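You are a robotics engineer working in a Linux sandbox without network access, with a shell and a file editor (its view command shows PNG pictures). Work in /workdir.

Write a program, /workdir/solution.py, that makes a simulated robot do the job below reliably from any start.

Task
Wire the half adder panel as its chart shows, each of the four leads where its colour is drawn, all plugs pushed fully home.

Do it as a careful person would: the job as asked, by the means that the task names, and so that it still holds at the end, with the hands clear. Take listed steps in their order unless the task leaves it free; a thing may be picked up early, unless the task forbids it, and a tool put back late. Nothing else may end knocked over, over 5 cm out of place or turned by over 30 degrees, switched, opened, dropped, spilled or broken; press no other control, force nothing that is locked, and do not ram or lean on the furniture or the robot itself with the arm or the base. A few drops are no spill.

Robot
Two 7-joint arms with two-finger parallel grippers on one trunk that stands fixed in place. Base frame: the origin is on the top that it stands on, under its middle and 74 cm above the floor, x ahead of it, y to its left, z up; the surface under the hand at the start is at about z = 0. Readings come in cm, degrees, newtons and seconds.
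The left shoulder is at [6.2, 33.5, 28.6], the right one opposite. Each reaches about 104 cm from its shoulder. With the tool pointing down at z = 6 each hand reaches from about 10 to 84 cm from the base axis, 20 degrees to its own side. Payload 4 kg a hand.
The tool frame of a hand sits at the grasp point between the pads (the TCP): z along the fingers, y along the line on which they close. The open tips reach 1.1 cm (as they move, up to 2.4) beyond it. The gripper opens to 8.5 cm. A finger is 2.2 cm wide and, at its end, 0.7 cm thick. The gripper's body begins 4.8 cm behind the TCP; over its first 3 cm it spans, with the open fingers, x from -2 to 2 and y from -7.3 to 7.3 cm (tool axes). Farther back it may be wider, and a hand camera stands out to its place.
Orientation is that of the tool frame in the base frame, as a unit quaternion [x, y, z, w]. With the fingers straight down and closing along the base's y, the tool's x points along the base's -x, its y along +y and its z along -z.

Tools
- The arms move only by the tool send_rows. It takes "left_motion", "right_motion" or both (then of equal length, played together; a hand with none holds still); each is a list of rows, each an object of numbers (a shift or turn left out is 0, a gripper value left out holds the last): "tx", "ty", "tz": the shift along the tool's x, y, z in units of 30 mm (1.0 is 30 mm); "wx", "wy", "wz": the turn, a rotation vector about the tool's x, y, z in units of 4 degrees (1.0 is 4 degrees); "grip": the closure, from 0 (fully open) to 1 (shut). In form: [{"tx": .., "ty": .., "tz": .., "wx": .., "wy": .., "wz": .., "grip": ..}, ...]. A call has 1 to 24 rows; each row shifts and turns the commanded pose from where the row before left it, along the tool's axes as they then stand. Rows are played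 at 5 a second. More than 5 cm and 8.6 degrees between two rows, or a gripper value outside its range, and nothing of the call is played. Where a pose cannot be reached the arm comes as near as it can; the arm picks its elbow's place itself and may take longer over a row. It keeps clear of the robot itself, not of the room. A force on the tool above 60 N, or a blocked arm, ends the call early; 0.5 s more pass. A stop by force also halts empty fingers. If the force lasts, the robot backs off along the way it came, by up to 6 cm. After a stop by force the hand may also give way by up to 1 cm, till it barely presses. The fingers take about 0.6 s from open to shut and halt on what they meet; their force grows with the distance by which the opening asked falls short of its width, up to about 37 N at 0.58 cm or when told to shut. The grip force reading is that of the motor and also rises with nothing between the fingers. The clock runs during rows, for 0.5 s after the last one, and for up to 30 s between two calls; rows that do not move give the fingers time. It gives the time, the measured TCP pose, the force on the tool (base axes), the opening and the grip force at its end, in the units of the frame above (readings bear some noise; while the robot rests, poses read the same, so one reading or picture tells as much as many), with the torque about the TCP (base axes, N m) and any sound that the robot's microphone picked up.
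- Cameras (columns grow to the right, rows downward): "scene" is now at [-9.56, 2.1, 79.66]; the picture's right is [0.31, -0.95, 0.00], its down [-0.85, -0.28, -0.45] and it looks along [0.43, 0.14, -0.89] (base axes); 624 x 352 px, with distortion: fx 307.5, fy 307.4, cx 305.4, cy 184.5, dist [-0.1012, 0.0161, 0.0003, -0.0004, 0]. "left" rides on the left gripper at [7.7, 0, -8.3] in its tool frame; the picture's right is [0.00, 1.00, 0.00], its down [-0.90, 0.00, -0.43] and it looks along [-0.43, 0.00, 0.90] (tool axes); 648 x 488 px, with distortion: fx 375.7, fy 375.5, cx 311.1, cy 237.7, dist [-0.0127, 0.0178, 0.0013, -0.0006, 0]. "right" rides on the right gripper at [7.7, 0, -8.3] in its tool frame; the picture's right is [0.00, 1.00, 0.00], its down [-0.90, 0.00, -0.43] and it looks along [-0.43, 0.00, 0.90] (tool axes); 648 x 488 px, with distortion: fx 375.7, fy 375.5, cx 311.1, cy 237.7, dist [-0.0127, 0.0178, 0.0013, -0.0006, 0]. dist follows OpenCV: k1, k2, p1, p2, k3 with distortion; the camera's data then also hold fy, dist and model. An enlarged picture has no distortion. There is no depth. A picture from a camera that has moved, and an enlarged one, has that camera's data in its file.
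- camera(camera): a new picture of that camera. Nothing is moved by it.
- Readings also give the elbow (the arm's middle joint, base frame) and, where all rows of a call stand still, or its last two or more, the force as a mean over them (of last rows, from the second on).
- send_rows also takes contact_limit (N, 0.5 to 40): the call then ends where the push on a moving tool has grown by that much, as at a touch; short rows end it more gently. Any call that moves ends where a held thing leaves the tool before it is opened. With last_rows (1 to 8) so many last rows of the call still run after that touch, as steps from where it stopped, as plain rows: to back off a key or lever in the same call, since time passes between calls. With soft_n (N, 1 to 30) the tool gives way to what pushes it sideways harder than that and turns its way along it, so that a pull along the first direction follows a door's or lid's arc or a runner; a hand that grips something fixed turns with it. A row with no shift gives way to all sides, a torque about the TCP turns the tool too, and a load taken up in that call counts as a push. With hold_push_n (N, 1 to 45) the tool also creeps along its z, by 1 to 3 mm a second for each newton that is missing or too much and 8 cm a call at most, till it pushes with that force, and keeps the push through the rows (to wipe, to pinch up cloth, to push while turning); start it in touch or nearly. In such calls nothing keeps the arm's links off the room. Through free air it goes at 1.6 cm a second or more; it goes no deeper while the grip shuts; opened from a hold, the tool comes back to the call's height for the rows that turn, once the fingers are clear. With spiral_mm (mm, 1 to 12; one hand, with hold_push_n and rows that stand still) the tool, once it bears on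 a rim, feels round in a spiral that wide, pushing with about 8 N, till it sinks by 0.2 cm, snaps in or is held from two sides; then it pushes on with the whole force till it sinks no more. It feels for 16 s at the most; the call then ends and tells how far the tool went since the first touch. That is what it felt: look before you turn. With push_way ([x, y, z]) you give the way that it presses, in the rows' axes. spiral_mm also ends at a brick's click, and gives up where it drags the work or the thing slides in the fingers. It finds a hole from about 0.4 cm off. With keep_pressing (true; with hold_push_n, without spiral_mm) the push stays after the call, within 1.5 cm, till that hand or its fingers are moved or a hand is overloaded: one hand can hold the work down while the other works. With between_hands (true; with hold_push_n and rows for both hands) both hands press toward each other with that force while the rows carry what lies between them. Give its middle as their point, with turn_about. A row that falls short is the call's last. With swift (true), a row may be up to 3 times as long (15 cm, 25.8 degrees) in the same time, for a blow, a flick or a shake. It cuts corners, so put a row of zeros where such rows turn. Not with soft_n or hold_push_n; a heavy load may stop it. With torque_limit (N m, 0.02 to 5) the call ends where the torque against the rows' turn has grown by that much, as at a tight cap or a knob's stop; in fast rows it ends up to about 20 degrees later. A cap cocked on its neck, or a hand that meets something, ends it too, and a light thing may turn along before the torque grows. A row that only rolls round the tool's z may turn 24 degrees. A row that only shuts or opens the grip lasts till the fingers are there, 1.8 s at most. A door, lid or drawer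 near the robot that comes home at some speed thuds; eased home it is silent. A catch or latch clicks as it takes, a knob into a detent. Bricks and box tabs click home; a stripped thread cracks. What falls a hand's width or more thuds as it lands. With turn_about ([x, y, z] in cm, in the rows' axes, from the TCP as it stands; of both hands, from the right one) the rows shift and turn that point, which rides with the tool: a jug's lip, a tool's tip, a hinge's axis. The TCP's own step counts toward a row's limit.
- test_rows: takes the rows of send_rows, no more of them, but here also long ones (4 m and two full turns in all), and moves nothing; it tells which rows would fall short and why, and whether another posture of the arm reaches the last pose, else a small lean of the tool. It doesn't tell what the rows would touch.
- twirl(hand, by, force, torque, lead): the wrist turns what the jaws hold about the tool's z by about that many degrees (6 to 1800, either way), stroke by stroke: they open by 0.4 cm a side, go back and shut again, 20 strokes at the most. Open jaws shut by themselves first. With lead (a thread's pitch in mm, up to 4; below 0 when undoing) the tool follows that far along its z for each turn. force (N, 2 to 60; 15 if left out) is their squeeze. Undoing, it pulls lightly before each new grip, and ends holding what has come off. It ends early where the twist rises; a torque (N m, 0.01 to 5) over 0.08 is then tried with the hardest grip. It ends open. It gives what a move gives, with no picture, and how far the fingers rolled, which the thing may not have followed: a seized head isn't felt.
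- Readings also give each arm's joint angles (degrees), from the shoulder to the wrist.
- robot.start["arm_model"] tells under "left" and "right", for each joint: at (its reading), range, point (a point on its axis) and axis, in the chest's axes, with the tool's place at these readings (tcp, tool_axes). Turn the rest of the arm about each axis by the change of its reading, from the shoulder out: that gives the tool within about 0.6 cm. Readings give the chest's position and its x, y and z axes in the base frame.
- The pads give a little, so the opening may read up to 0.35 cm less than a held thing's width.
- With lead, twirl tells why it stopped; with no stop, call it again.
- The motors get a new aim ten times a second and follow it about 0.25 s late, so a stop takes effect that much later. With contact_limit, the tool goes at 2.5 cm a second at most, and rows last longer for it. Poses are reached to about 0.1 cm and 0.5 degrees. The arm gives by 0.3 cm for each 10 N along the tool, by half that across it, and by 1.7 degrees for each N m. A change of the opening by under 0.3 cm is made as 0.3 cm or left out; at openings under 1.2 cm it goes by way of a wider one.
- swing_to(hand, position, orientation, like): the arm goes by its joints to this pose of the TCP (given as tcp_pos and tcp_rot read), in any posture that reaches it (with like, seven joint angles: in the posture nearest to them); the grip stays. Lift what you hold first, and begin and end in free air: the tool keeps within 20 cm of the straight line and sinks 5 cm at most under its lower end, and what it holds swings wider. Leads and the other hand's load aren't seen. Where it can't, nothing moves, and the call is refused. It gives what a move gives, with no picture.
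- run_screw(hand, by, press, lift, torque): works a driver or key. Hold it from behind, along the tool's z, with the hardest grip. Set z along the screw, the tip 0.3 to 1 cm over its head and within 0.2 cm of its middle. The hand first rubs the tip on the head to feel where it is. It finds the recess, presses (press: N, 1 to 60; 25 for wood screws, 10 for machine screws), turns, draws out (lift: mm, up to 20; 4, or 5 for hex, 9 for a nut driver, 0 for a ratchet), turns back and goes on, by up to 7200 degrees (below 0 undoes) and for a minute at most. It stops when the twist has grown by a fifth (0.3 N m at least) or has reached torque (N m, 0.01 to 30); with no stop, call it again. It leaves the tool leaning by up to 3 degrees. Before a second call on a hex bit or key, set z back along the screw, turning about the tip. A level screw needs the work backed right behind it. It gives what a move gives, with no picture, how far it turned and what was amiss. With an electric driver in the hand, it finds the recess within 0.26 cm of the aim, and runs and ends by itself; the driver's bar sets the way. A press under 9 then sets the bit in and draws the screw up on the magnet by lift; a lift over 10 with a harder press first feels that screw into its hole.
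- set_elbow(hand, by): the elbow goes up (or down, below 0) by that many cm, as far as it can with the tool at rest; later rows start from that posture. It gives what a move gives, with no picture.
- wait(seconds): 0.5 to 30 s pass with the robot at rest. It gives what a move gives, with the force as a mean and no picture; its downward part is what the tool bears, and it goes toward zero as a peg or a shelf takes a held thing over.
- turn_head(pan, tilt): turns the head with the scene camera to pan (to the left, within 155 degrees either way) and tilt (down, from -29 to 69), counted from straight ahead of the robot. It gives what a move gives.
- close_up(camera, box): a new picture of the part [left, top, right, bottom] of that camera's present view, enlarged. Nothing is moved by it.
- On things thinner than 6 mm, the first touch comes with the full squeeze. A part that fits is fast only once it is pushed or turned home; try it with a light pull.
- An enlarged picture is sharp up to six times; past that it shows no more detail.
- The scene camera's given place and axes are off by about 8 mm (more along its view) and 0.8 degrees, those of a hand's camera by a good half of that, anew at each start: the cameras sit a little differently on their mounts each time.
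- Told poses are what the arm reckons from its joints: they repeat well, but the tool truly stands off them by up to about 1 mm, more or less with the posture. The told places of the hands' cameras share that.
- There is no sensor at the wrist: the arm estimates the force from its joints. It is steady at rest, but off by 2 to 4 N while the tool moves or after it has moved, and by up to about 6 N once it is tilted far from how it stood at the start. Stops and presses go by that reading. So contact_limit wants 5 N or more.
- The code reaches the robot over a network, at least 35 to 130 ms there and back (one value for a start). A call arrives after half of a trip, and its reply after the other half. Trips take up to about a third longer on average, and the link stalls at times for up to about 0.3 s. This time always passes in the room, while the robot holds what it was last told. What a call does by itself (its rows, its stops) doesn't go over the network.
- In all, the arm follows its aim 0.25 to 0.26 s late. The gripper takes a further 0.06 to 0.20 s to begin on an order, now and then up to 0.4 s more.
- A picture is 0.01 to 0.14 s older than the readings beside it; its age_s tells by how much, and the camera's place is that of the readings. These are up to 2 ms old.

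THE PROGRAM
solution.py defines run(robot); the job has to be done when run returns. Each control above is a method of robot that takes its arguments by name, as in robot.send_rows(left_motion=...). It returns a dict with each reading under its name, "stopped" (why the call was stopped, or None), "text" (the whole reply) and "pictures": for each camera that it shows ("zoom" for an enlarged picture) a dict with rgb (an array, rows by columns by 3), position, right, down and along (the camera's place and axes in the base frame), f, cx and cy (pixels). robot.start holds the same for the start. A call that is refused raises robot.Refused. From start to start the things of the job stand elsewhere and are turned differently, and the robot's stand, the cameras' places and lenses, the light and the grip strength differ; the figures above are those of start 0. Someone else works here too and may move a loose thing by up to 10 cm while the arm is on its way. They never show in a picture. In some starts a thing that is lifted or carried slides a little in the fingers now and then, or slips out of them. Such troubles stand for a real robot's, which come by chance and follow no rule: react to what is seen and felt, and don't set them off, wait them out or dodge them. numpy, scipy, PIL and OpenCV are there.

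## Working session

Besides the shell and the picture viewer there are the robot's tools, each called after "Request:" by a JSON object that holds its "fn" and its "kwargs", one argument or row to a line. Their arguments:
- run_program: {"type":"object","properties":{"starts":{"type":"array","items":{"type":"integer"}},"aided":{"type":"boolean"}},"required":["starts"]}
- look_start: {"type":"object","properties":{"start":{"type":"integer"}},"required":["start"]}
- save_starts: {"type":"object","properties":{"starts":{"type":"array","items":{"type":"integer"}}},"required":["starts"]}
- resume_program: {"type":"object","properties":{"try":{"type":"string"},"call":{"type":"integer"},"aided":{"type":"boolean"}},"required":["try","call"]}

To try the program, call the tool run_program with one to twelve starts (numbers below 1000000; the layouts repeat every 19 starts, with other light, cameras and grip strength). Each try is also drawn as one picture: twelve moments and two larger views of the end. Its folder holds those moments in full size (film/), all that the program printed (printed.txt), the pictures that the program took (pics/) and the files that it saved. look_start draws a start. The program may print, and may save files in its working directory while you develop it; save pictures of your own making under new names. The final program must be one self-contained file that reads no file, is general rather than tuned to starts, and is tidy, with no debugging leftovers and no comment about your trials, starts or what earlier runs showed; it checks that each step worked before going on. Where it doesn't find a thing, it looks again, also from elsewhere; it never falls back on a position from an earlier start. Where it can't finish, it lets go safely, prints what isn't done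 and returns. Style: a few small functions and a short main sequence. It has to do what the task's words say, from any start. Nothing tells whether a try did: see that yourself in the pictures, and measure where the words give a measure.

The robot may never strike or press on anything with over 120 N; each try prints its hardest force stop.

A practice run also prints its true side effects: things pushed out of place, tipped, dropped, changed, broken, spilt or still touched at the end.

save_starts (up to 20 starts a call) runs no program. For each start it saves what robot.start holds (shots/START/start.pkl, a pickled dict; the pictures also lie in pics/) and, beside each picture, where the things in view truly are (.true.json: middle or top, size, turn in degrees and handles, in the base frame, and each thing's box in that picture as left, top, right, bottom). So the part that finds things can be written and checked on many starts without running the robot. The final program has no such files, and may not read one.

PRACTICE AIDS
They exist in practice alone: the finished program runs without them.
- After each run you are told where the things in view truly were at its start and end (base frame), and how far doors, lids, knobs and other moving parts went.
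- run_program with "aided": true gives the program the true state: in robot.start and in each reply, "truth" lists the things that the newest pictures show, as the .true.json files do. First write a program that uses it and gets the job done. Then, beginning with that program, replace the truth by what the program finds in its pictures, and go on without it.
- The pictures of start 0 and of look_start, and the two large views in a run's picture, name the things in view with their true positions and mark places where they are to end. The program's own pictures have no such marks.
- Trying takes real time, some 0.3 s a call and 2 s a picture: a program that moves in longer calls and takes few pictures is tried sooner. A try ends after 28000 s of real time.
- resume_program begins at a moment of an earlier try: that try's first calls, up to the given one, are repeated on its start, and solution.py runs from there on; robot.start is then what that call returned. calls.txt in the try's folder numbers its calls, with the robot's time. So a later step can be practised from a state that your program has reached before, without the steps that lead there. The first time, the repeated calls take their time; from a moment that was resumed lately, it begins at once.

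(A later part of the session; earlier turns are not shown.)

```bash
cd /workdir; ls; wc -l src/*; cat src/0_head.py src/1_vision.py
```

```text
build.sh
dev
pics
runs
shots
solution.py
src
src_v1
src_v2
src_v3
src_v4
start0
  128 src/0_head.py
  303 src/1_vision.py
  370 src/2_arms.py
  516 src/3_task.py
 1317 total
"""Wires the half adder panel as its chart shows.

A plug that lies flat is taken with the hand leaning by about 45 degrees, so that a quarter turn
stands it upright with the hand leaning the other way and its camera facing pin and socket.
Lengths are in cm and angles in degrees. A pose is a 4 x 4 matrix in the base frame. A plug's
frame sits in the middle of its body's front face, with z along the pin.
"""
from contextlib import suppress
from functools import reduce
from itertools import islice, product

import cv2
import numpy as np
from scipy.ndimage import map_coordinates
from scipy.optimize import least_squares, linear_sum_assignment
from scipy.sparse import csr_matrix
from scipy.sparse.csgraph import dijkstra
from scipy.spatial.transform import Rotation

EX, EY, UP = np.eye(3)
RANDOM = np.random.default_rng(0)

# The panel, from the middle of its sockets: the input column, then the gate column, far to near.
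SOCKETS = np.array([[x, y, 0.0] for y in (4.2, -4.2) for x in (5.4, 2.2, -2.2, -5.4)])
SOCKET_NAMES = ["A upper", "A lower", "B upper", "B lower", "XOR upper", "XOR lower", "AND upper", "AND lower"]
ORDER = (4, 0, 1, 5, 2, 6, 7, 3)
SOCKET_RADIUS = 0.73
PANEL_TOP = 3.4

# The chart leans back and draws the sockets enlarged.
CHART_SLOPE, CHART_SCALE = 62.0, 1.49

# Each lead's colour as log(red / green) and log(blue / green), after white balance.
HUES = {"red": (1.45, -0.1), "yellow": (0.27, -1.8), "blue": (-0.55, 0.75), "green": (-1.0, -0.6)}

# The plug: its pin's length, and its eight-sided body as (z, half the width across flats).
PIN = 1.4
BODY = np.array([[r * np.cos(a) / np.cos(np.pi / 8), r * np.sin(a) / np.cos(np.pi / 8), z]
                 for z, r in ((0.0, 0.55), (-0.06, 0.61), (-2.7, 0.61), (-3.0, 0.42))
                 for a in np.pi / 8 + np.arange(8) * np.pi / 4])
NOSE = np.maximum(BODY[:24], [-1, -1, -0.3])
MIDDLE = np.array([0, 0, -1.5])
OUTLINE_POINTS = 72
CORD_REACH = 26.0
SEATED_RISE = 0.12

PIN_DOWN = np.diag([1.0, -1.0, -1.0])

# Boxes, from the table under the sockets' middle: table, two walls, panel, and the kit next to it.
# The table's lies a little low, since the fingertips may come close to it.
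FIXTURES = np.array([[(-99, -199, -50), (99, 99, -0.5)], [(-99, 30.3, -50), (99, 99, 199)],
                     [(46, -199, -50), (99, 99, 199)], [(-8.2, -12.9, -50), (8.2, 8.95, PANEL_TOP)],
                     [(-20, -99, -50), (99, -37, 7.5)], [(-20, -99, -50), (99, -48, 14)], [(19, -99, -50), (99, -38, 28)]])
MAST = [((0, 0, 0), (0, 0, 6), 5.0), ((6.7, 0, 9.3), (-8, 0, 13.3), 4.0), ((0, 0, 12), (-15, 0, 70), 3.0),
        ((-15, 0, 74), (-10, 2, 80), 9.0)]

# Balls that enclose the hand: x, y, z and radius in the tool frame.
HAND_BALLS = np.array([(x, side * y, z, r) for side in (1, -1) for x, y, z, r in (
    (-0.75, 1.45, 2.0, 0.35), (0.75, 1.45, 2.0, 0.35), (-0.45, 1.8, 1.2, 0.7), (0.45, 1.8, 1.2, 0.7),
    (-0.45, 1.8, 0.1, 0.7), (0.45, 1.8, 0.1, 0.7), (0, 1.9, -1.6, 1.4), (0, 2.8, -4, 2.0), (0, 4.7, -6.8, 1.9),
    (0, 1.6, -6.8, 2.4), (5.6, 2.4, -15.4, 2.6))]
    + [(0, 0, z, r) for z, r in ((-10.5, 4.2), (-15, 4.7), (-20, 4.8), (-25.5, 5.3), (-31, 5.8))]
    + [(8.35, 0, -10, 2.0), (5.5, 0, -11.5, 1.8), (-4, 0, -10.5, 2.6)])
# Balls that enclose the arm: joint, share of the link beyond it, offset along the joint's axis, and radius.
ARM_BALLS = ([(1, share, 0, 6.3) for share in (0.35, 0.55, 0.8)] + [(3, share, 0, 5.8) for share in (0.25, 0.5, 0.75)]
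             + [(joint, 0, side * offset, r) for joint, offset, r in ((3, 3.3, 6.2), (5, 4.2, 4.6)) for side in (1, -1)])

JAWS_OPEN = 0.76
FINGER_TIP = np.array([[-1.1, 0, 2.35], [1.1, 0, 2.35]])
CAMERA_AT = np.array([7.7, 0.0, -8.3])
HOVER, HOIST, TRAVEL_FLOOR = 13.8, 39.0, 10.5
LONGEST_SWING = np.array([60, 50, 60, 50, 80, 60, 130])
GIVE = 0.015  # cm per newton across the tool; twice that along it
SWITCH_COST = 80
LOOKOUTS = (-19, 16, 0, -32, 25)
TRIES, ROUNDS = 4, 5


class Setback(Exception):
    """A step did not work; the caller may look again and start over."""


# ---------------------------------------------------------------- geometry

def unit(v):
    return v / np.linalg.norm(v, axis=-1, keepdims=True)


def turn(axis, degrees):
    """Rotation matrices about one axis, for any array of angles."""
    angle = np.radians(np.asarray(degrees, float))[..., None, None]
    cross = np.cross(np.eye(3), axis)
    return np.eye(3) + np.sin(angle) * cross + (1 - np.cos(angle)) * (cross @ cross)


def pose(position=(0, 0, 0), rotation=np.eye(3)):
    matrix = np.eye(4)
    matrix[:3, :3], matrix[:3, 3] = rotation, position
    return matrix


def nudge(x):
    """The pose of a shift followed by a rotation vector."""
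    return pose(x[:3], Rotation.from_rotvec(x[3:6], degrees=True).as_matrix())


def place(frame, points):
    return np.asarray(points, float) @ frame[:3, :3].T + frame[:3, 3]


def shifted(frame, by):
    return pose(frame[:3, 3] + by, frame[:3, :3])


def axes_of(z, y):
    """The rotation with this z axis and its y axis as near to y as can be."""
    x = unit(np.cross(y, z))
    return np.stack([x, np.cross(z, x), z], -1)


def segment_distance(points, a, b):
    along = np.clip((points - a) @ (b - a) / ((b - a) @ (b - a)), 0, 1)
    return np.linalg.norm(points - a - along[..., None] * (b - a), axis=-1)


def circle(count):
    return turn(UP, np.arange(count) * 360 / count) @ EX


# ---------------------------------------------------------------- vision

class View:
    """A picture and the camera that took it; mount corrects where that sits on its hand."""

    def __init__(self, picture, white=(1, 1, 1), hand=np.eye(4), mount=np.eye(4)):
        self.picture, self.hand = picture, hand
        self.rgb = picture["rgb"].astype(np.float32) / np.float32(white)
        told = pose(picture["position"], np.stack([picture[k] for k in ("right", "down", "along")], 1))
        self.on_hand = np.linalg.inv(hand) @ told
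        self.remount(mount)
        self.focal = np.array([picture["f"], picture.get("fy", picture["f"])])
        self.centre = np.array([picture["cx"], picture["cy"]])
        self.dist = np.array(picture.get("dist", np.zeros(5)), float)
        self.smooth = cv2.GaussianBlur(self.rgb, (0, 0), 0.8)
        self.tints = {}

    def remount(self, mount):
        self.frame = self.hand @ self.on_hand @ mount
        self.eye = self.frame[:3, 3]

    def pixels(self, points):
        local = (points - self.eye) @ self.frame[:3, :3]
        x, y = np.moveaxis(np.clip(local[..., :2] / np.maximum(local[..., 2:], 0.1), -1.5, 1.5), -1, 0)
        k1, k2, p1, p2, _ = self.dist
        r = x * x + y * y
        gain = 1 + k1 * r + k2 * r * r + 2 * p1 * y + 2 * p2 * x
        return self.centre + self.focal * np.stack([x * gain + p2 * r, y * gain + p1 * r], -1)

    def ray(self, pixel):
        x, y = cv2.undistortPoints(((pixel - self.centre) / self.focal).reshape(1, 1, 2), np.eye(3), self.dist).ravel()
        return unit(self.frame[:3, :3] @ [x, y, 1])

    def scale(self, point):
        """Pixels per cm at a point."""
        return self.focal[0] / max((point - self.eye) @ self.frame[:3, 2], 1.0)

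    def covers(self, pixels):
        return ((pixels > 6) & (pixels < np.array(self.rgb.shape[1::-1]) - 7)).all(-1)

    def shows(self, points):
        return self.covers(self.pixels(points))

    def sample(self, image, points):
        return read_pixels(image, self.pixels(points))

    def tint(self, colour=None):
        """Per pixel, 0 to 1: how surely it has that lead's colour, or that of any lead."""
        if colour is None:
            return reduce(np.maximum, map(self.tint, HUES))
        if colour not in self.tints:
            hue = np.array(HUES[colour], np.float32)
            chroma = np.log((self.smooth[..., ::2] + 4) / (self.smooth[..., 1:2] + 4))
            along, aside = chroma @ hue / (hue @ hue), np.abs(chroma @ [hue[1], -hue[0]]) / (hue @ hue)
            self.tints[colour] = (np.clip((along - 0.25) / 0.25, 0, 1) * (aside < 0.42 * along)).astype(np.float32)
        return self.tints[colour]


def read_pixels(image, pixels):
    return map_coordinates(image, [pixels[..., 1], pixels[..., 0]], order=1)


def match_dots(view, image, dots, radius, tilt, xs, ys):
    """Where a pattern of bright dots, standing on the table's top, best fits an image: score and pose."""
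    rim = np.vstack([0.6 * radius * circle(6), 1.45 * radius * circle(6)])
    pattern = (dots[:, None] + rim @ tilt.T).reshape(-1, 3)
    wanted = unit(np.tile(np.repeat([1.0, -1.0], 6), len(dots)))

    def best(spots, yaws):
        scores = []
        for yaw in yaws:
            seen = view.sample(image, spots[:, None] + pattern @ turn(UP, yaw).T)
            seen -= seen.mean(1, keepdims=True)
            scores.append(seen @ wanted / (np.linalg.norm(seen, axis=1) + 0.3 * image.std()))
        i, j = np.unravel_index(np.argmax(scores), (len(yaws), len(spots)))
        return scores[i][j], spots[j], yaws[i]

    def grid(x, y):
        return np.stack(np.meshgrid(x, y, 0.0), -1).reshape(-1, 3)

    _, spot, yaw = best(grid(np.arange(*xs, 0.6 * radius), np.arange(*ys, 0.6 * radius)), np.arange(-18, 19, 4.5))
    fine = np.linspace(-0.6, 0.6, 9) * radius
    score, spot, yaw = best(spot + grid(fine, fine), yaw + np.arange(-4, 4.1, 0.5))
    return score, pose(spot, turn(UP, yaw))


def find_panel(view, xs=(15, 45), ys=(-20, 45), levels=(PANEL_TOP,)):
    """The pose of the middle of the sockets, on whichever level it seems to be, or None."""
    darkness = 255 - view.smooth.max(2)
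    matches = [match_dots(view, darkness, SOCKETS + level * UP, SOCKET_RADIUS, np.eye(3), xs, ys) for level in levels]
    best = np.argmax([score for score, _ in matches])
    return shifted(matches[best][1], levels[best] * UP) if matches[best][0] > 0.7 else None


def white_of(view, panel):
    """The camera's colour cast, from the bare strip between the two columns of sockets."""
    strip = place(panel, np.mgrid[-6:6:20j, -2:2:7j, 0:1].T.reshape(-1, 3))
    white = np.array([np.median(view.sample(view.picture["rgb"][..., i].astype(float), strip)) for i in range(3)])
    return white / white[1]


def read_chart(view, panel):
    """The pose of the chart's foot and the colour it draws at each socket, or None."""
    tilt = turn(EY, -CHART_SLOPE)
    dots = (CHART_SCALE * SOCKETS + [14.6, 3.3, 0]) @ tilt.T
    x, y = panel[:2, 3]
    score, foot = match_dots(view, view.tint(), dots, 1.0, tilt, (x + 8, x + 36), (y - 25, y + 25))
    spots = place(foot, dots[:, None] + 0.5 * circle(8) @ tilt.T)
    ends = 2 * list(HUES)
    shares = np.array([view.sample(view.tint(colour), spots).mean(1) for colour in ends]).T
    sockets, chosen = linear_sum_assignment(-shares)
    # Seven dots settle the eighth, which a cord may cover.
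    if score > 0.55 and np.sum(shares[sockets, chosen] > 0.5) >= 7:
        return foot, [ends[i] for i in chosen]
    return None


def socket_middle(view, guess):
    """The middle of a socket's dark ring on the level of the guess, or None if it isn't seen clearly."""
    spokes, radii = circle(48), np.linspace(0.45, 1.0, 40)
    for _ in range(3):
        points = guess + spokes[:, None] * radii[:, None]
        light = view.sample(view.rgb.max(2), points)
        dark, bright = np.percentile(light, [15, 80])
        edges = 0.45 + 0.55 * np.clip((bright - light) / (bright - dark + 1e-6), 0, 1).mean(1)
        fit = least_squares(lambda x: spokes[:, :2] @ x[:2] + x[2] - edges, [0, 0, SOCKET_RADIUS],
                            loss="cauchy", f_scale=0.02)
        guess = guess + [*fit.x[:2], 0]
    clear = np.mean(np.abs(fit.fun) < 0.04) > 0.65 and abs(fit.x[2] - SOCKET_RADIUS) < 0.06
    return guess if clear and bright > 1.6 * dark and view.shows(points).all() else None


def fit_mount(views, guess):
    """From several views of the sockets: how the camera sits off its told place, and the panel's pose."""
    sightings = []
    for view in views:
        view.remount(np.eye(4))
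        rough = find_panel(view, guess[0, 3] + [-4, 4], guess[1, 3] + [-4, 4], PANEL_TOP + np.linspace(-2.4, 2.4, 7))
        found = [] if rough is None else [(s, socket_middle(view, place(rough, s))) for s in SOCKETS]
        found = [(s, view.pixels(middle)) for s, middle in found if middle is not None]
        if len(found) >= 4:
            sightings.append((view, *map(np.array, zip(*found))))
    if len(sightings) < 5:
        return None

    def misfit(x):
        errors = [x[:6], [(x[8] - PANEL_TOP) * 40]]
        for view, sockets, pixels in sightings:
            view.remount(nudge(x))
            errors.append((view.pixels(sockets @ turn(UP, x[9]).T + x[6:9]) - pixels).ravel())
        return np.concatenate(errors)

    fit = least_squares(misfit, [0] * 6 + [*guess[:3, 3], 0], loss="soft_l1")
    return (nudge(fit.x), pose(fit.x[6:9], turn(UP, fit.x[9]))) if np.median(np.abs(fit.fun)) < 1 else None


def silhouette(view, points):
    """The corners of a convex shape's outline in a view, its sides, and their outward normals."""
    pixels = view.pixels(points)
    corners = pixels[cv2.convexHull(pixels.astype(np.float32), returnPoints=False).ravel()]
    sides = np.roll(corners, -1, 0) - corners
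    return corners, sides, unit(sides) @ [[0, -1], [1, 0]]


def find_edges(view, colour, plug, reach, nose):
    """Pixels where the colour ends, within reach of a plug's outline, or of the front of its nose."""
    corners, sides, normals = silhouette(view, place(plug, NOSE if nose else BODY))
    run = np.append(0, np.cumsum(np.linalg.norm(sides, axis=1)))
    side, share = np.divmod(np.interp(np.arange(OUTLINE_POINTS) / OUTLINE_POINTS * run[-1], run, range(len(run))), 1)
    corners, sides, normals = (part[side.astype(int)] for part in (corners, sides, normals))
    starts, scale = corners + share[:, None] * sides, view.scale(plug[:3, 3])
    steps = np.arange(-reach * scale - 1, reach * scale + 1.01, 0.2)

    def profile(image, offset):
        return read_pixels(image, starts[:, None] + normals[:, None] * (steps + offset)[:, None])

    gap, tint = max(2.0, 0.04 * scale), view.tint(colour)
    red, blue = HUES[colour]
    contrast = view.smooth @ np.float32([red, -red - blue, blue])
    drop = (profile(contrast, -1) - profile(contrast, 1)) * np.clip(profile(tint, -gap) - profile(tint, gap) - 0.4, 0, 0.3)
    drop *= np.exp(-0.5 * (steps / steps[-1] / 1.5) ** 2)
    edges = starts + normals * steps[drop.argmax(1)][:, None]
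    in_front = normals @ unit(view.pixels(plug[:3, 3]) - view.pixels(place(plug, MIDDLE))) > 0.3
    return edges[(drop.max(1) > 0) & view.covers(edges) & (in_front | (not nose))]


def fit_plug(views, colour, guess, slack=(1, 1, 1, 15, 15, 1, 0.03), nose=False):
    """Fits a plug's pose to its outline; gives it and, for each view, the share of the outline that agrees.

    slack is how far the guess may be off along and about its own x, y and z, and how much stouter
    than it is the plug may look.
    """
    def moved(x):
        return guess @ pose(MIDDLE) @ nudge(np.append(x[:5], 0)) @ pose(-MIDDLE, turn(UP, x[5]))

    def gaps(x):
        points = place(moved(x), NOSE if nose else BODY)
        for view, edges in zip(views, outlines):
            (corners, _, normals), scale = silhouette(view, points), view.scale(points[0])
            gap = (edges @ normals.T - (corners * normals).sum(1)).max(1) - x[6] * scale
            yield gap / (reaches[-1] * (7 + 0.12 * scale))

    def misfit(x):
        gap = np.concatenate(list(gaps(x)))
        return np.append(0.4 * gap / (1 + (gap / max(1.0, 0.8 * reach / reaches[-1])) ** 2) ** 0.45, x / slack)

    x, reaches = np.zeros(7), (0.5, 0.25, 0.1, 0.04, 0.02) if nose else (0.45, 0.45, 0.2, 0.1)
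    for reach in reaches:
        outlines = [find_edges(view, colour, moved(x), reach, nose) for view in views]
        x = least_squares(misfit, x, x_scale=slack, max_nfev=20).x
    return moved(x), np.array([np.exp(-(gap / 2) ** 2).sum() / OUTLINE_POINTS for gap in gaps(x)])


def best_fit(view, colour, guesses, slack, nose=False):
    """The fit to one view that agrees best, from several guesses: its pose and its share."""
    fits = [fit_plug([view], colour, guess, slack, nose) for guess in guesses]
    plug, shares = max(fits, key=lambda fit: fit[1][0])
    return plug, shares[0]


def fit_held(view, colour, guess):
    """A held plug's pose. The curve of its front edge tells how it has pivoted between the pads."""
    whole, share = best_fit(view, colour, [guess], (0.03, 0.1, 0.5, 0.7, 2, 1, 0.03))
    guess = whole if share > 0.25 else guess
    rolled = [guess @ pose(rotation=turn(UP, roll)) for roll in (0, 15, -15)]
    plug, share = best_fit(view, colour, rolled, (0.1, 0.07, 0.5, 0.7, 10, 20, 0.008), nose=True)
    return pose(plug[:3, 3], axes_of(plug[:3, 2], guess[:3, 1])) if share > 0.31 else guess


def rise_of(view, colour, socket):
    """How far a plug stands out of its socket, or NaN if it isn't seen there."""
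    facing = axes_of(-UP, np.cross(socket - view.eye, UP))
    guesses = [pose(socket + rise * UP, facing) for rise in (0, 0.3, 0.6)]
    plug, share = best_fit(view, colour, guesses, (0.02, 0.1, 0.5, 1.5, 1, 1, 0.03))
    return plug[2, 3] - socket[2] if share > 0.35 else np.nan


def likeness(views, colour, middles, pins):
    """How well plugs with these middles and pin directions match the colour in the views, up to 1."""
    marks = np.array([(z, side, 1 / 15) for z in (-1.2, -0.6, 0, 0.6, 1.1) for side in (-0.35, 0, 0.35)]
                     + [(z, side, -1 / 20) for z in (-1.0, 0, 1.0) for side in (-0.9, 0.9)]
                     + [(1.9, side, -1 / 12) for side in (-0.35, 0, 0.35)]
                     + [(-1.95, side, -1 / 20) for side in (-0.55, 0.55)]
                     + [(z, 0, 1 / 8) for z in (-1.8, -2.1)])
    total = 0
    for view in views:
        across = unit(np.cross(pins, middles - view.eye))
        points = middles[:, None] + marks[:, :1] * pins[:, None] + marks[:, 1:2] * across[:, None]
        total = total + view.sample(view.tint(colour), points) @ marks[:, 2] / 1.25
    return total / len(views)


def thick_spots(view, colour):
    """Pixels where the colour is as wide as a plug's body, which a cord is not."""
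    scale = view.focal[0] / (view.eye[2] - 2) * abs(view.frame[2, 2])
    mask = cv2.morphologyEx((view.tint(colour) > 0.5).astype(np.uint8), cv2.MORPH_CLOSE, np.ones((3, 3)))
    depth = cv2.distanceTransform(mask, cv2.DIST_L2, 5)
    count, labels, stats, _ = cv2.connectedComponentsWithStats((depth > 0.33 * scale).astype(np.uint8))
    for i in range(1, count):
        area = stats[i, cv2.CC_STAT_AREA] / scale ** 2
        if 0.25 < area < 9:
            spots = np.argwhere(labels == i)[:, ::-1].astype(float)
            yield spots.mean(0)
            if area > 2.2:
                yield from spots[np.linspace(0, len(spots) - 1, 8).astype(int)[1:-1]]


def find_plugs(views, colour):
    """Rough poses of the plugs of one colour that some views show, the likeliest first."""
    pins = (turn(UP, np.arange(0, 360, 15))[:, None] @ turn(EY, [-25, 0, 25, 50, 75]) @ EX).reshape(-1, 3)
    heights, found, plugs = np.arange(0.6, 7, 0.5), [], []
    for view, spot in [(view, spot) for view in views for spot in thick_spots(view, colour)]:
        ray = view.ray(spot)
        middles = view.eye + ray * ((heights - view.eye[2]) / min(ray[2], -0.1))[:, None]
        tried = np.repeat(middles, len(pins), 0), np.tile(pins, (len(middles), 1))
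        for spread in (0.5, 0.3, 0.15, 0.08, 0.04):
            scores = likeness(views, colour, *tried) - 0.04 * np.abs(tried[1][:, 2]) - 0.015 * np.abs(tried[0][:, 2] - 0.6)
            middle, pin = (np.repeat(part[np.argsort(-scores)[:8]], 60, 0) for part in tried)
            tried = (middle + RANDOM.normal(0, spread, middle.shape), unit(pin + RANDOM.normal(0, spread / 2, pin.shape)))
        found.append((scores.max(), middle[0], pin[0]))
    for score, middle, pin in sorted(found, key=lambda hit: -hit[0]):
        apart = [np.linalg.norm(np.cross(place(plug, MIDDLE) - middle, unit(middle - view.eye)))
                 for plug in plugs for view in views]
        if score > 0.6 and min(apart, default=9) > 1.6:
            plugs.append(lying_pose(middle + 1.5 * pin, pin))
    return plugs


def settled(plug, eye):
    """Where a plug that seems to lie about on the table really lies, along the line of sight from this eye."""
    middle, pin = place(plug, MIDDLE), plug[:3, 2]
    pin = unit(pin * [1, 1, abs(pin[2]) > 0.05])
    gap = place(lying_pose(middle + 1.5 * pin, pin), np.vstack([BODY, (PIN + 0.1) * UP]))[:, 2].min()
    if gap > 0.3:
        return lying_pose(plug[:3, 3], plug[:3, 2])
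    return lying_pose(middle + 1.5 * pin - gap * (eye - middle) / (eye - middle)[2], pin)


def lying_pose(face, pin):
    """A plug's pose with its y axis level and its x axis upward."""
    return pose(face, axes_of(pin, np.cross(pin, UP) + 1e-9 * EY))
```

```bash
cd /workdir; cat src/2_arms.py
```

```text
# ---------------------------------------------------------------- the room and the arms

class Room:
    """What is known of the bench, and so what the arms must keep clear of."""

    def __init__(self):
        self.panel, self.chart, self.wiring = None, None, None
        self.loose = {colour: [] for colour in HUES}
        self.seated, self.views, self.setbacks = set(), [], 0

    def whim(self, count):
        """Random extra costs that grow with the setbacks in a row, so that a new try goes another way."""
        return 50 * self.setbacks * RANDOM.random(count)

    def socket(self, index):
        return place(self.panel, SOCKETS[index])

    def partner(self, index):
        """The socket at the other end of the same lead."""
        return next(other for other in ORDER if other != index and self.wiring[other] == self.wiring[index])

    def anchor(self, colour):
        """Where a lead's cord leaves its first plug, once that is plugged in."""
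        return next((self.socket(index) + 4 * UP for index in self.seated if self.wiring[index] == colour), None)

    def is_loose(self, plug):
        """Whether what looks like a plug is neither plugged in nor part of the chart or the kit."""
        middle = place(plug, MIDDLE)
        in_socket = any(np.linalg.norm((middle - self.socket(index))[:2]) < 0.9 for index in self.seated)
        return not in_socket and middle[2] < 8 and self.distance(middle, []) > -0.5

    def note(self, views, colour, plugs):
        """Replaces the loose plugs of one colour that these views should show by those that they do show."""
        unseen = [plug for plug in self.loose[colour] if not all(view.shows(place(plug, MIDDLE)) for view in views)]
        self.loose[colour] = [plug for plug in plugs if self.is_loose(plug)] + unseen

    def crowding(self, socket, hand):
        """A cost for the plugs that are plugged in under a hand at a socket, and so in its camera's way."""
        eye = place(hand, CAMERA_AT)
        return sum(250 / (1 + (segment_distance(other[:2], socket[:2], eye[:2]) / 1.5) ** 3)
                   for other in map(self.socket, self.seated) if np.linalg.norm(other - socket) > 1)

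    def is_bare(self, points):
        """Whether the latest views show no lead at any of these points."""
        return np.min([view.sample(view.tint(), points) for view in self.views], 0).max() < 0.5

    def boxes(self):
        """Frame, low corner and high corner of the table, walls, panel, neighbouring kit and chart."""
        table = pose(self.panel[:3, 3] - PANEL_TOP * UP)
        chart = pose([12, 0, 0]) if self.chart is None else self.chart
        half_width = 40 if self.chart is None else 22.5
        return [(table, *corners) for corners in FIXTURES] + [
            (table @ chart @ pose(rotation=turn(EY, -CHART_SLOPE)), (0, -half_width, -15), (31, half_width, 1))]

    def rods(self, but=None):
        """Ends and radius of the mast's parts and of every known plug but the one at a point."""
        plugs = sum(self.loose.values(), []) + [pose(self.socket(index), PIN_DOWN) for index in self.seated]
        return MAST + [(*place(plug, [[0, 0, -0.2], [0, 0, -3.1]]), 0.62) for plug in plugs
                       if but is None or np.linalg.norm(plug[:3, 3] - but) > 0.3]

    def distance(self, points, rods):
        gaps = [segment_distance(points, np.array(a), np.array(b)) - radius for a, b, radius in rods]
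        for frame, low, high in self.boxes():
            local = place(np.linalg.inv(frame), points)
            out = np.maximum(low - local, local - high)
            gaps.append(np.linalg.norm(np.maximum(out, 0), axis=-1) + np.minimum(out.max(-1), 0))
        return reduce(np.minimum, gaps)


class Kinematics:
    """An arm's joints. Postures are rows of seven joint angles."""

    def __init__(self, start, side):
        model = start["arm_model"][side]
        self.at, self.axes = np.array(model["at"]), unit(np.array(model["axis"]))
        self.limits = np.array(model["range"], float).T
        self.points = np.array(model["point"] + [model["tcp"]]) + start["chest position"]
        self.tool = Rotation.from_quat(start[f"{side}_tcp_rot"]).as_matrix()
        self.signs = np.array([-1, 1, 1, 1, 1, 1, 1] if side == "left" else [1, 1, -1, 1, -1, 1, -1])
        self.shoulder = np.append(self.points[0, :2], self.points[1, 2])
        self.lengths = np.linalg.norm(np.diff(self.points[1::2], axis=0), axis=1)

    def forward(self, q):
        """Points on the joints' axes and the TCP, the tool's rotation, and the joints' axes."""
        rotation = np.broadcast_to(np.eye(3), q.shape[:-1] + (3, 3))
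        points, axes = [np.broadcast_to(self.points[0], q.shape[:-1] + (3,))], []
        for j, axis in enumerate(self.axes):
            axes.append(rotation @ axis)
            rotation = rotation @ turn(axis, q[..., j] - self.at[j])
            points.append(points[-1] + rotation @ (self.points[j + 1] - self.points[j]))
        return np.stack(points, -2), rotation @ self.tool, np.stack(axes, -2)

    def slack(self, q):
        return np.minimum(q - self.limits[0], self.limits[1] - q).min(-1)

    def postures(self, target):
        """Postures that roughly reach a pose, for a range of places of the elbow."""
        upper, fore, hand = self.lengths
        to_wrist = place(target, [0, 0, -hand]) - self.shoulder
        span, way = np.linalg.norm(to_wrist), unit(to_wrist)
        along = (upper ** 2 - fore ** 2 + span ** 2) / (2 * span)
        if abs(along) > upper - 1:
            return np.zeros((0, 7))
        aside = turn(way, np.arange(-70, 71, 10)) @ unit(UP - way * way[2])
        elbow = along * way + np.sqrt(upper ** 2 - along ** 2) * aside
        u, f = unit(elbow), unit(to_wrist - elbow)
        hinge = np.cross(u, f)
        first = Rotation.from_matrix(axes_of(u, hinge)).as_euler("ZYZ", degrees=True)
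        last = Rotation.from_matrix(axes_of(f, hinge).swapaxes(1, 2) @ target[:3, :3]).as_euler("ZYZ", degrees=True)
        bend = np.degrees(np.arccos((u * f).sum(-1)))[:, None]
        q = np.vstack([np.hstack([a, bend, b + [0, 0, 180]])
                       for a in (first, first * [1, -1, 1] + [180, 0, 180])
                       for b in (last, last * [1, -1, 1] + [180, 0, 180])])
        q = (q * self.signs + 180) % 360 - 180
        return q[self.slack(q) > 4]

    def refine(self, q, position, rotation=None):
        """Brings postures to a position, and to a rotation if given, by the least joint motion."""
        for _ in range(3):
            points, tool, axes = self.forward(q)
            effect, error = np.cross(axes, points[:, 7:] - points[:, :7]), position - points[:, 7]
            if rotation is not None:
                effect = np.concatenate([effect, 20 * axes], -1)
                error = np.hstack([error, 20 * Rotation.from_matrix(rotation @ tool.swapaxes(1, 2)).as_rotvec()])
            damped = effect.swapaxes(1, 2) @ effect + np.eye(error.shape[1])
            q = q + np.degrees(effect @ np.linalg.solve(damped, error[..., None]))[..., 0]
        return q


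class Arm(Kinematics):
    """One arm with its camera: plans clear of the room, moves and looks."""

    def __init__(self, robot, side, readings, room):
        super().__init__(robot.start, side)
        self.robot, self.side, self.readings, self.room = robot, side, readings, room
        self.other, self.parked, self.heard, self.unloaded = None, False, "", np.zeros(3)
        self.lead, self.hold = None, None  # The held plug's colour, and the tool's pose in that plug's frame.
        self.lens = View(robot.start["pictures"][side], hand=self.tcp)
        self.mount, self.white = np.eye(4), np.ones(3)

    def reading(self, name):
        return np.array(self.readings[f"{self.side}_{name}"], float)

    @property
    def q(self):
        return self.reading("joint angles")

    @property
    def tcp(self):
        return pose(self.reading("tcp_pos"), Rotation.from_quat(self.reading("tcp_rot")).as_matrix())

    @property
    def plug(self):
        """The pose of the held plug."""
        return self.tcp @ np.linalg.inv(self.hold)

    @property
    def tip(self):
        return place(self.plug, PIN * UP)

    @property
    def has_plug(self):
        return 1.05 < self.reading("gripper_width") < 1.45

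    # Planning

    def clearance(self, q, rods):
        """For each posture, the least gap of the fingertips and that of all the rest."""
        points, tool, axes = self.forward(q)
        links = [points[:, j] + share * (points[:, j + 2] - points[:, j]) + offset * axes[:, j]
                 for j, share, offset, _ in ARM_BALLS]
        balls = np.concatenate([points[:, 7:] + HAND_BALLS[:, :3] @ tool.swapaxes(1, 2), np.stack(links, 1)], 1)
        columns = [(arm.shoulder * [1, 1, 0], arm.shoulder, 5.2) for arm in (self, self.other)]
        gaps = self.room.distance(balls, rods + columns) - np.append(HAND_BALLS[:, 3], [r for *_, r in ARM_BALLS])
        tips = np.append(HAND_BALLS[:, 3] < 1, np.zeros(len(ARM_BALLS), bool))
        return gaps[:, tips].min(1), gaps[:, ~tips].min(1)

    def rods(self):
        points = self.forward(self.q)[0]
        return [(points[a], points[a + 2], radius) for a, radius in ((1, 7), (3, 6.5), (5, 10))]

    def stances(self, paths, but=None, penalties=None):
        """For some paths of poses: postures from which rows can follow one, their costs, and which it is."""
        found = [(np.zeros((0, 7)), np.zeros(0), np.zeros(0, int))]
        rods = self.room.rods(but) + (self.other.rods() if self.other.parked else [])
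        for index, poses in enumerate(paths):
            trail = [self.postures(poses[0])]
            if not len(trail[0]):
                continue
            for target in poses:
                trail.append(self.refine(trail[-1], target[:3, 3], target[:3, :3]))
            trail = np.array(trail[1:])
            tips, rest = np.reshape(self.clearance(np.vstack(trail), rods), (2, len(poses), -1)).min(1)
            slack, drift = self.slack(trail).min(0), np.abs(trail - trail[0]).max((0, 2))
            awkward = 200 * self.forward(trail[-1])[2][:, 3, 2] ** 2 + 0.3 * np.abs(trail[-1, :, 2])
            tight = 150 * np.maximum(0, 0.5 - tips) + 60 * np.maximum(0, 1.5 - rest) + 4 * np.maximum(0, 15 - slack)
            good = (tips > 0) & (rest > 0) & (slack > 5) & (drift < 40)
            costs = tight + awkward + (penalties[index] if penalties else 0)
            found.append((trail[0, good], costs[good], np.full(good.sum(), index)))
        return [np.concatenate(part) for part in zip(*found)]

    def has_room(self, positions):
        """For each position, whether the hand fits there, turned as it is."""
        q = self.refine(np.tile(self.q, (len(positions), 1)), positions, self.tcp[:3, :3])
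        return (np.minimum(*self.clearance(q, self.room.rods())) > 0) & (self.slack(q) > 2)

    def tether(self, goals, drag):
        """The far end of the held lead, and how far from it the hand may go; a loose end may be dragged a bit."""
        anchor = self.room.anchor(self.lead)
        if anchor is not None:
            return anchor, CORD_REACH
        for plug in self.room.loose.get(self.lead, []):
            ends = self.forward(np.vstack([goals, self.q]))[0][:, 7]
            return plug[:3, 3], np.linalg.norm(ends - plug[:3, 3], axis=1).max(initial=CORD_REACH) + drag
        return np.zeros(3), np.inf

    def leeway(self, q, tether):
        """For each posture on a journey, the least of the arm's gaps and of the cord's slack."""
        tcps = self.forward(q)[0][:, 7]
        gaps = self.clearance(q, self.room.rods() + self.other.rods())[1]
        return np.min([gaps, tcps[:, 2] - TRAVEL_FLOOR, tether[1] - np.linalg.norm(tcps - tether[0], axis=1)], 0)

    def can_swing(self, start, goal, tether):
        q = np.linspace(start, goal, 12)
        gaps, heights = self.leeway(q, tether), self.forward(q)[0][:, 7, 2]
        return gaps.min() > min(0, gaps[0] - 0.2) and heights.min() > heights[[0, -1]].min() - 4

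    def scatter(self, goals, spread, tether):
        """Clear postures on the way to some goals, drawn at random, with the TCP near the straight line."""
        ends = RANDOM.choice(goals, 500)
        share, bend = RANDOM.random((500, 1)), spread * RANDOM.random((500, 1))
        line = (1 - share) * self.tcp[:3, 3] + share * self.forward(ends)[0][:, 7]
        q = (1 - share) * self.q + share * ends + bend * RANDOM.normal(0, 25, (500, 7))
        q = self.refine(q, line + bend * RANDOM.normal([0, 0, 6], 6, (500, 3)))
        return q[(self.slack(q) > 3) & (self.leeway(q, tether) > 0.3)]

    def route(self, goals, costs):
        """The cheapest chain of clear swings to any of the goals: its postures and which goal it is."""
        ranking = np.argsort(costs + effort(self.q, goals))
        for spread in (0.5, 1, 1.3, 1.6, 2, 2) if len(goals) else ():
            chosen = ranking[:int(30 * spread ** 3) + 2]
            tether = self.tether(goals[chosen], spread ** 4)
            nodes = np.vstack([goals[chosen], self.scatter(goals[chosen], spread, tether), self.q])
            links = (effort(nodes[:, None], nodes) + 25) * (np.abs(nodes[:, None] - nodes) < LONGEST_SWING).all(-1)
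            for _ in range(100):
                totals, before = dijkstra(csr_matrix(links), indices=len(nodes) - 1, return_predecessors=True)
                chain = [np.argmin(totals[:len(chosen)] + costs[chosen])]
                while before[chain[0]] >= 0:
                    chain.insert(0, before[chain[0]])
                if len(chain) == 1:
                    break
                blocked = [(a, b) for a, b in zip(chain, chain[1:]) if not self.can_swing(nodes[a], nodes[b], tether)]
                if not blocked:
                    return nodes[chain[1:]], chosen[chain[-1]]
                links[tuple(zip(*blocked))] = 0
        raise Setback(f"the {self.side} arm has no clear way")

    # Moving

    def call(self, control, **arguments):
        try:
            reply = getattr(self.robot, control)(**arguments)
        except self.robot.Refused as refusal:
            raise Setback(f"{control} was refused: {refusal}") from None
        self.readings.update(reply)
        self.heard += str(reply.get("heard") or "")
        return reply

    def swing(self, q):
        """Swings to a posture; tells whether the robot found a way there."""
        points, tool, _ = self.forward(q)
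        try:
            stop = self.call("swing_to", hand=self.side, position=points[7].tolist(), like=q.tolist(),
                             orientation=Rotation.from_matrix(tool).as_quat().tolist())["stopped"]
        except Setback:
            return False
        self.parked = False
        if stop:
            raise Setback(f"the {self.side} arm was stopped: {stop}")
        return True

    def travel(self, goals, costs, indices):
        """Goes to the cheapest of the stances to which there is a clear route; gives its path's index."""
        costs = costs + self.room.whim(len(goals))
        for _ in range(5):
            waypoints, best = self.route(goals, costs)
            if all(map(self.swing, waypoints)):
                return indices[best]
            costs = costs + 400 * (effort(goals[best], goals) < 60)
        raise Setback(f"the {self.side} arm finds no way")

    def visit(self, paths, *terms):
        """Goes to the first pose of whichever path suits best, with the other arm out of the way; gives the path."""
        self.other.park()
        return paths[self.travel(*self.stances(paths, *terms))]

    def park(self):
        if not self.parked:
            spot = [46, min(1.2 * self.shoulder[1], self.room.panel[1, 3] + 16), 70]
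            goals, costs, indices = self.stances([[pose(spot, turn(EY, 125) @ turn(UP, roll))] for roll in range(0, 360, 30)])
            self.travel(goals, 10 * costs, indices)
            self.parked = True

    def move(self, target, step=3.0, **limits):
        """Goes straight to a pose by rows; tells why it was stopped, if it was."""
        change = np.linalg.inv(self.tcp) @ target
        spin = Rotation.from_matrix(change[:3, :3]).as_rotvec(degrees=True)
        count = 1 + int(max(np.linalg.norm(change[:3, 3]) / step, np.linalg.norm(spin) / 7))
        shifts = Rotation.from_rotvec(np.outer(-np.arange(count) / count, spin), degrees=True).apply(change[:3, 3])
        rows = [dict(zip(("tx", "ty", "tz", "wx", "wy", "wz"), (np.append(shift / 3, spin / 4) / count).tolist()))
                for shift in shifts]
        for first in range(0, count, 24):
            stop = self.call("send_rows", **{f"{self.side}_motion": rows[first:first + 24]}, **limits)["stopped"]
            if stop:
                return stop
        return None

    def shift(self, by, step=3.0, **limits):
        return self.move(shifted(self.tcp, by), step, **limits)

    def aim(self, point, **limits):
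        """Takes the held pin's tip to a point."""
        return self.shift(point - self.tip, **limits)

    def bear(self, force):
        """Presses down, or eases off, till the held plug bears that force and none from the side."""
        for _ in range(16):
            missing, along = force * UP + self.unloaded - self.reading("contact_force"), self.tcp[:3, 2]
            if abs(missing[2]) < 2.5 and np.linalg.norm(missing[:2]) < 4:
                break
            step = -GIVE * (missing + along * (along @ missing))
            self.shift(step / max(1, np.linalg.norm(step) / 0.3), 0.15)

    def grip(self, closure):
        self.call("send_rows", **{f"{self.side}_motion": [{"grip": closure}]})

    def look(self, at, zoom):
        """A picture from the hand, enlarged round a point."""
        self.lens.remount(self.mount)
        if zoom == 1:
            picture = self.call("camera", camera=self.side)["pictures"][self.side]
        else:
            size = np.array(self.lens.rgb.shape[1::-1])
            middle = self.lens.pixels(place(self.lens.hand @ np.linalg.inv(self.tcp), at))
            corner = np.clip(middle - size / zoom / 2, 0, size - size / zoom)
            box = np.append(corner, corner + size / zoom).astype(int).tolist()
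            picture = self.call("close_up", camera=self.side, box=box)["pictures"]["zoom"]
        return View(picture, self.white, self.tcp, self.mount)

    def look_along(self, paths, at, zoom):
        """Views of a point from each pose of whichever path suits best."""
        path = self.visit(paths)
        views = [self.look(at, zoom)]
        for target in path[1:]:
            if self.move(target):
                raise Setback(f"the {self.side} arm was stopped")
            views.append(self.look(at, zoom))
        return views


def effort(start, goal):
    """How far the joints have to go, the heavy ones counting more."""
    return np.linalg.norm((goal - start) * [1, 1.5, 1, 1, 0.7, 0.7, 0.6], axis=-1)


def handiest(arms, paths, *terms):
    """The arm that is best placed for any of some paths."""
    return min(arms, key=lambda arm: arm.stances(paths, *terms)[1].min(initial=1e4) + SWITCH_COST * arm.parked)
```

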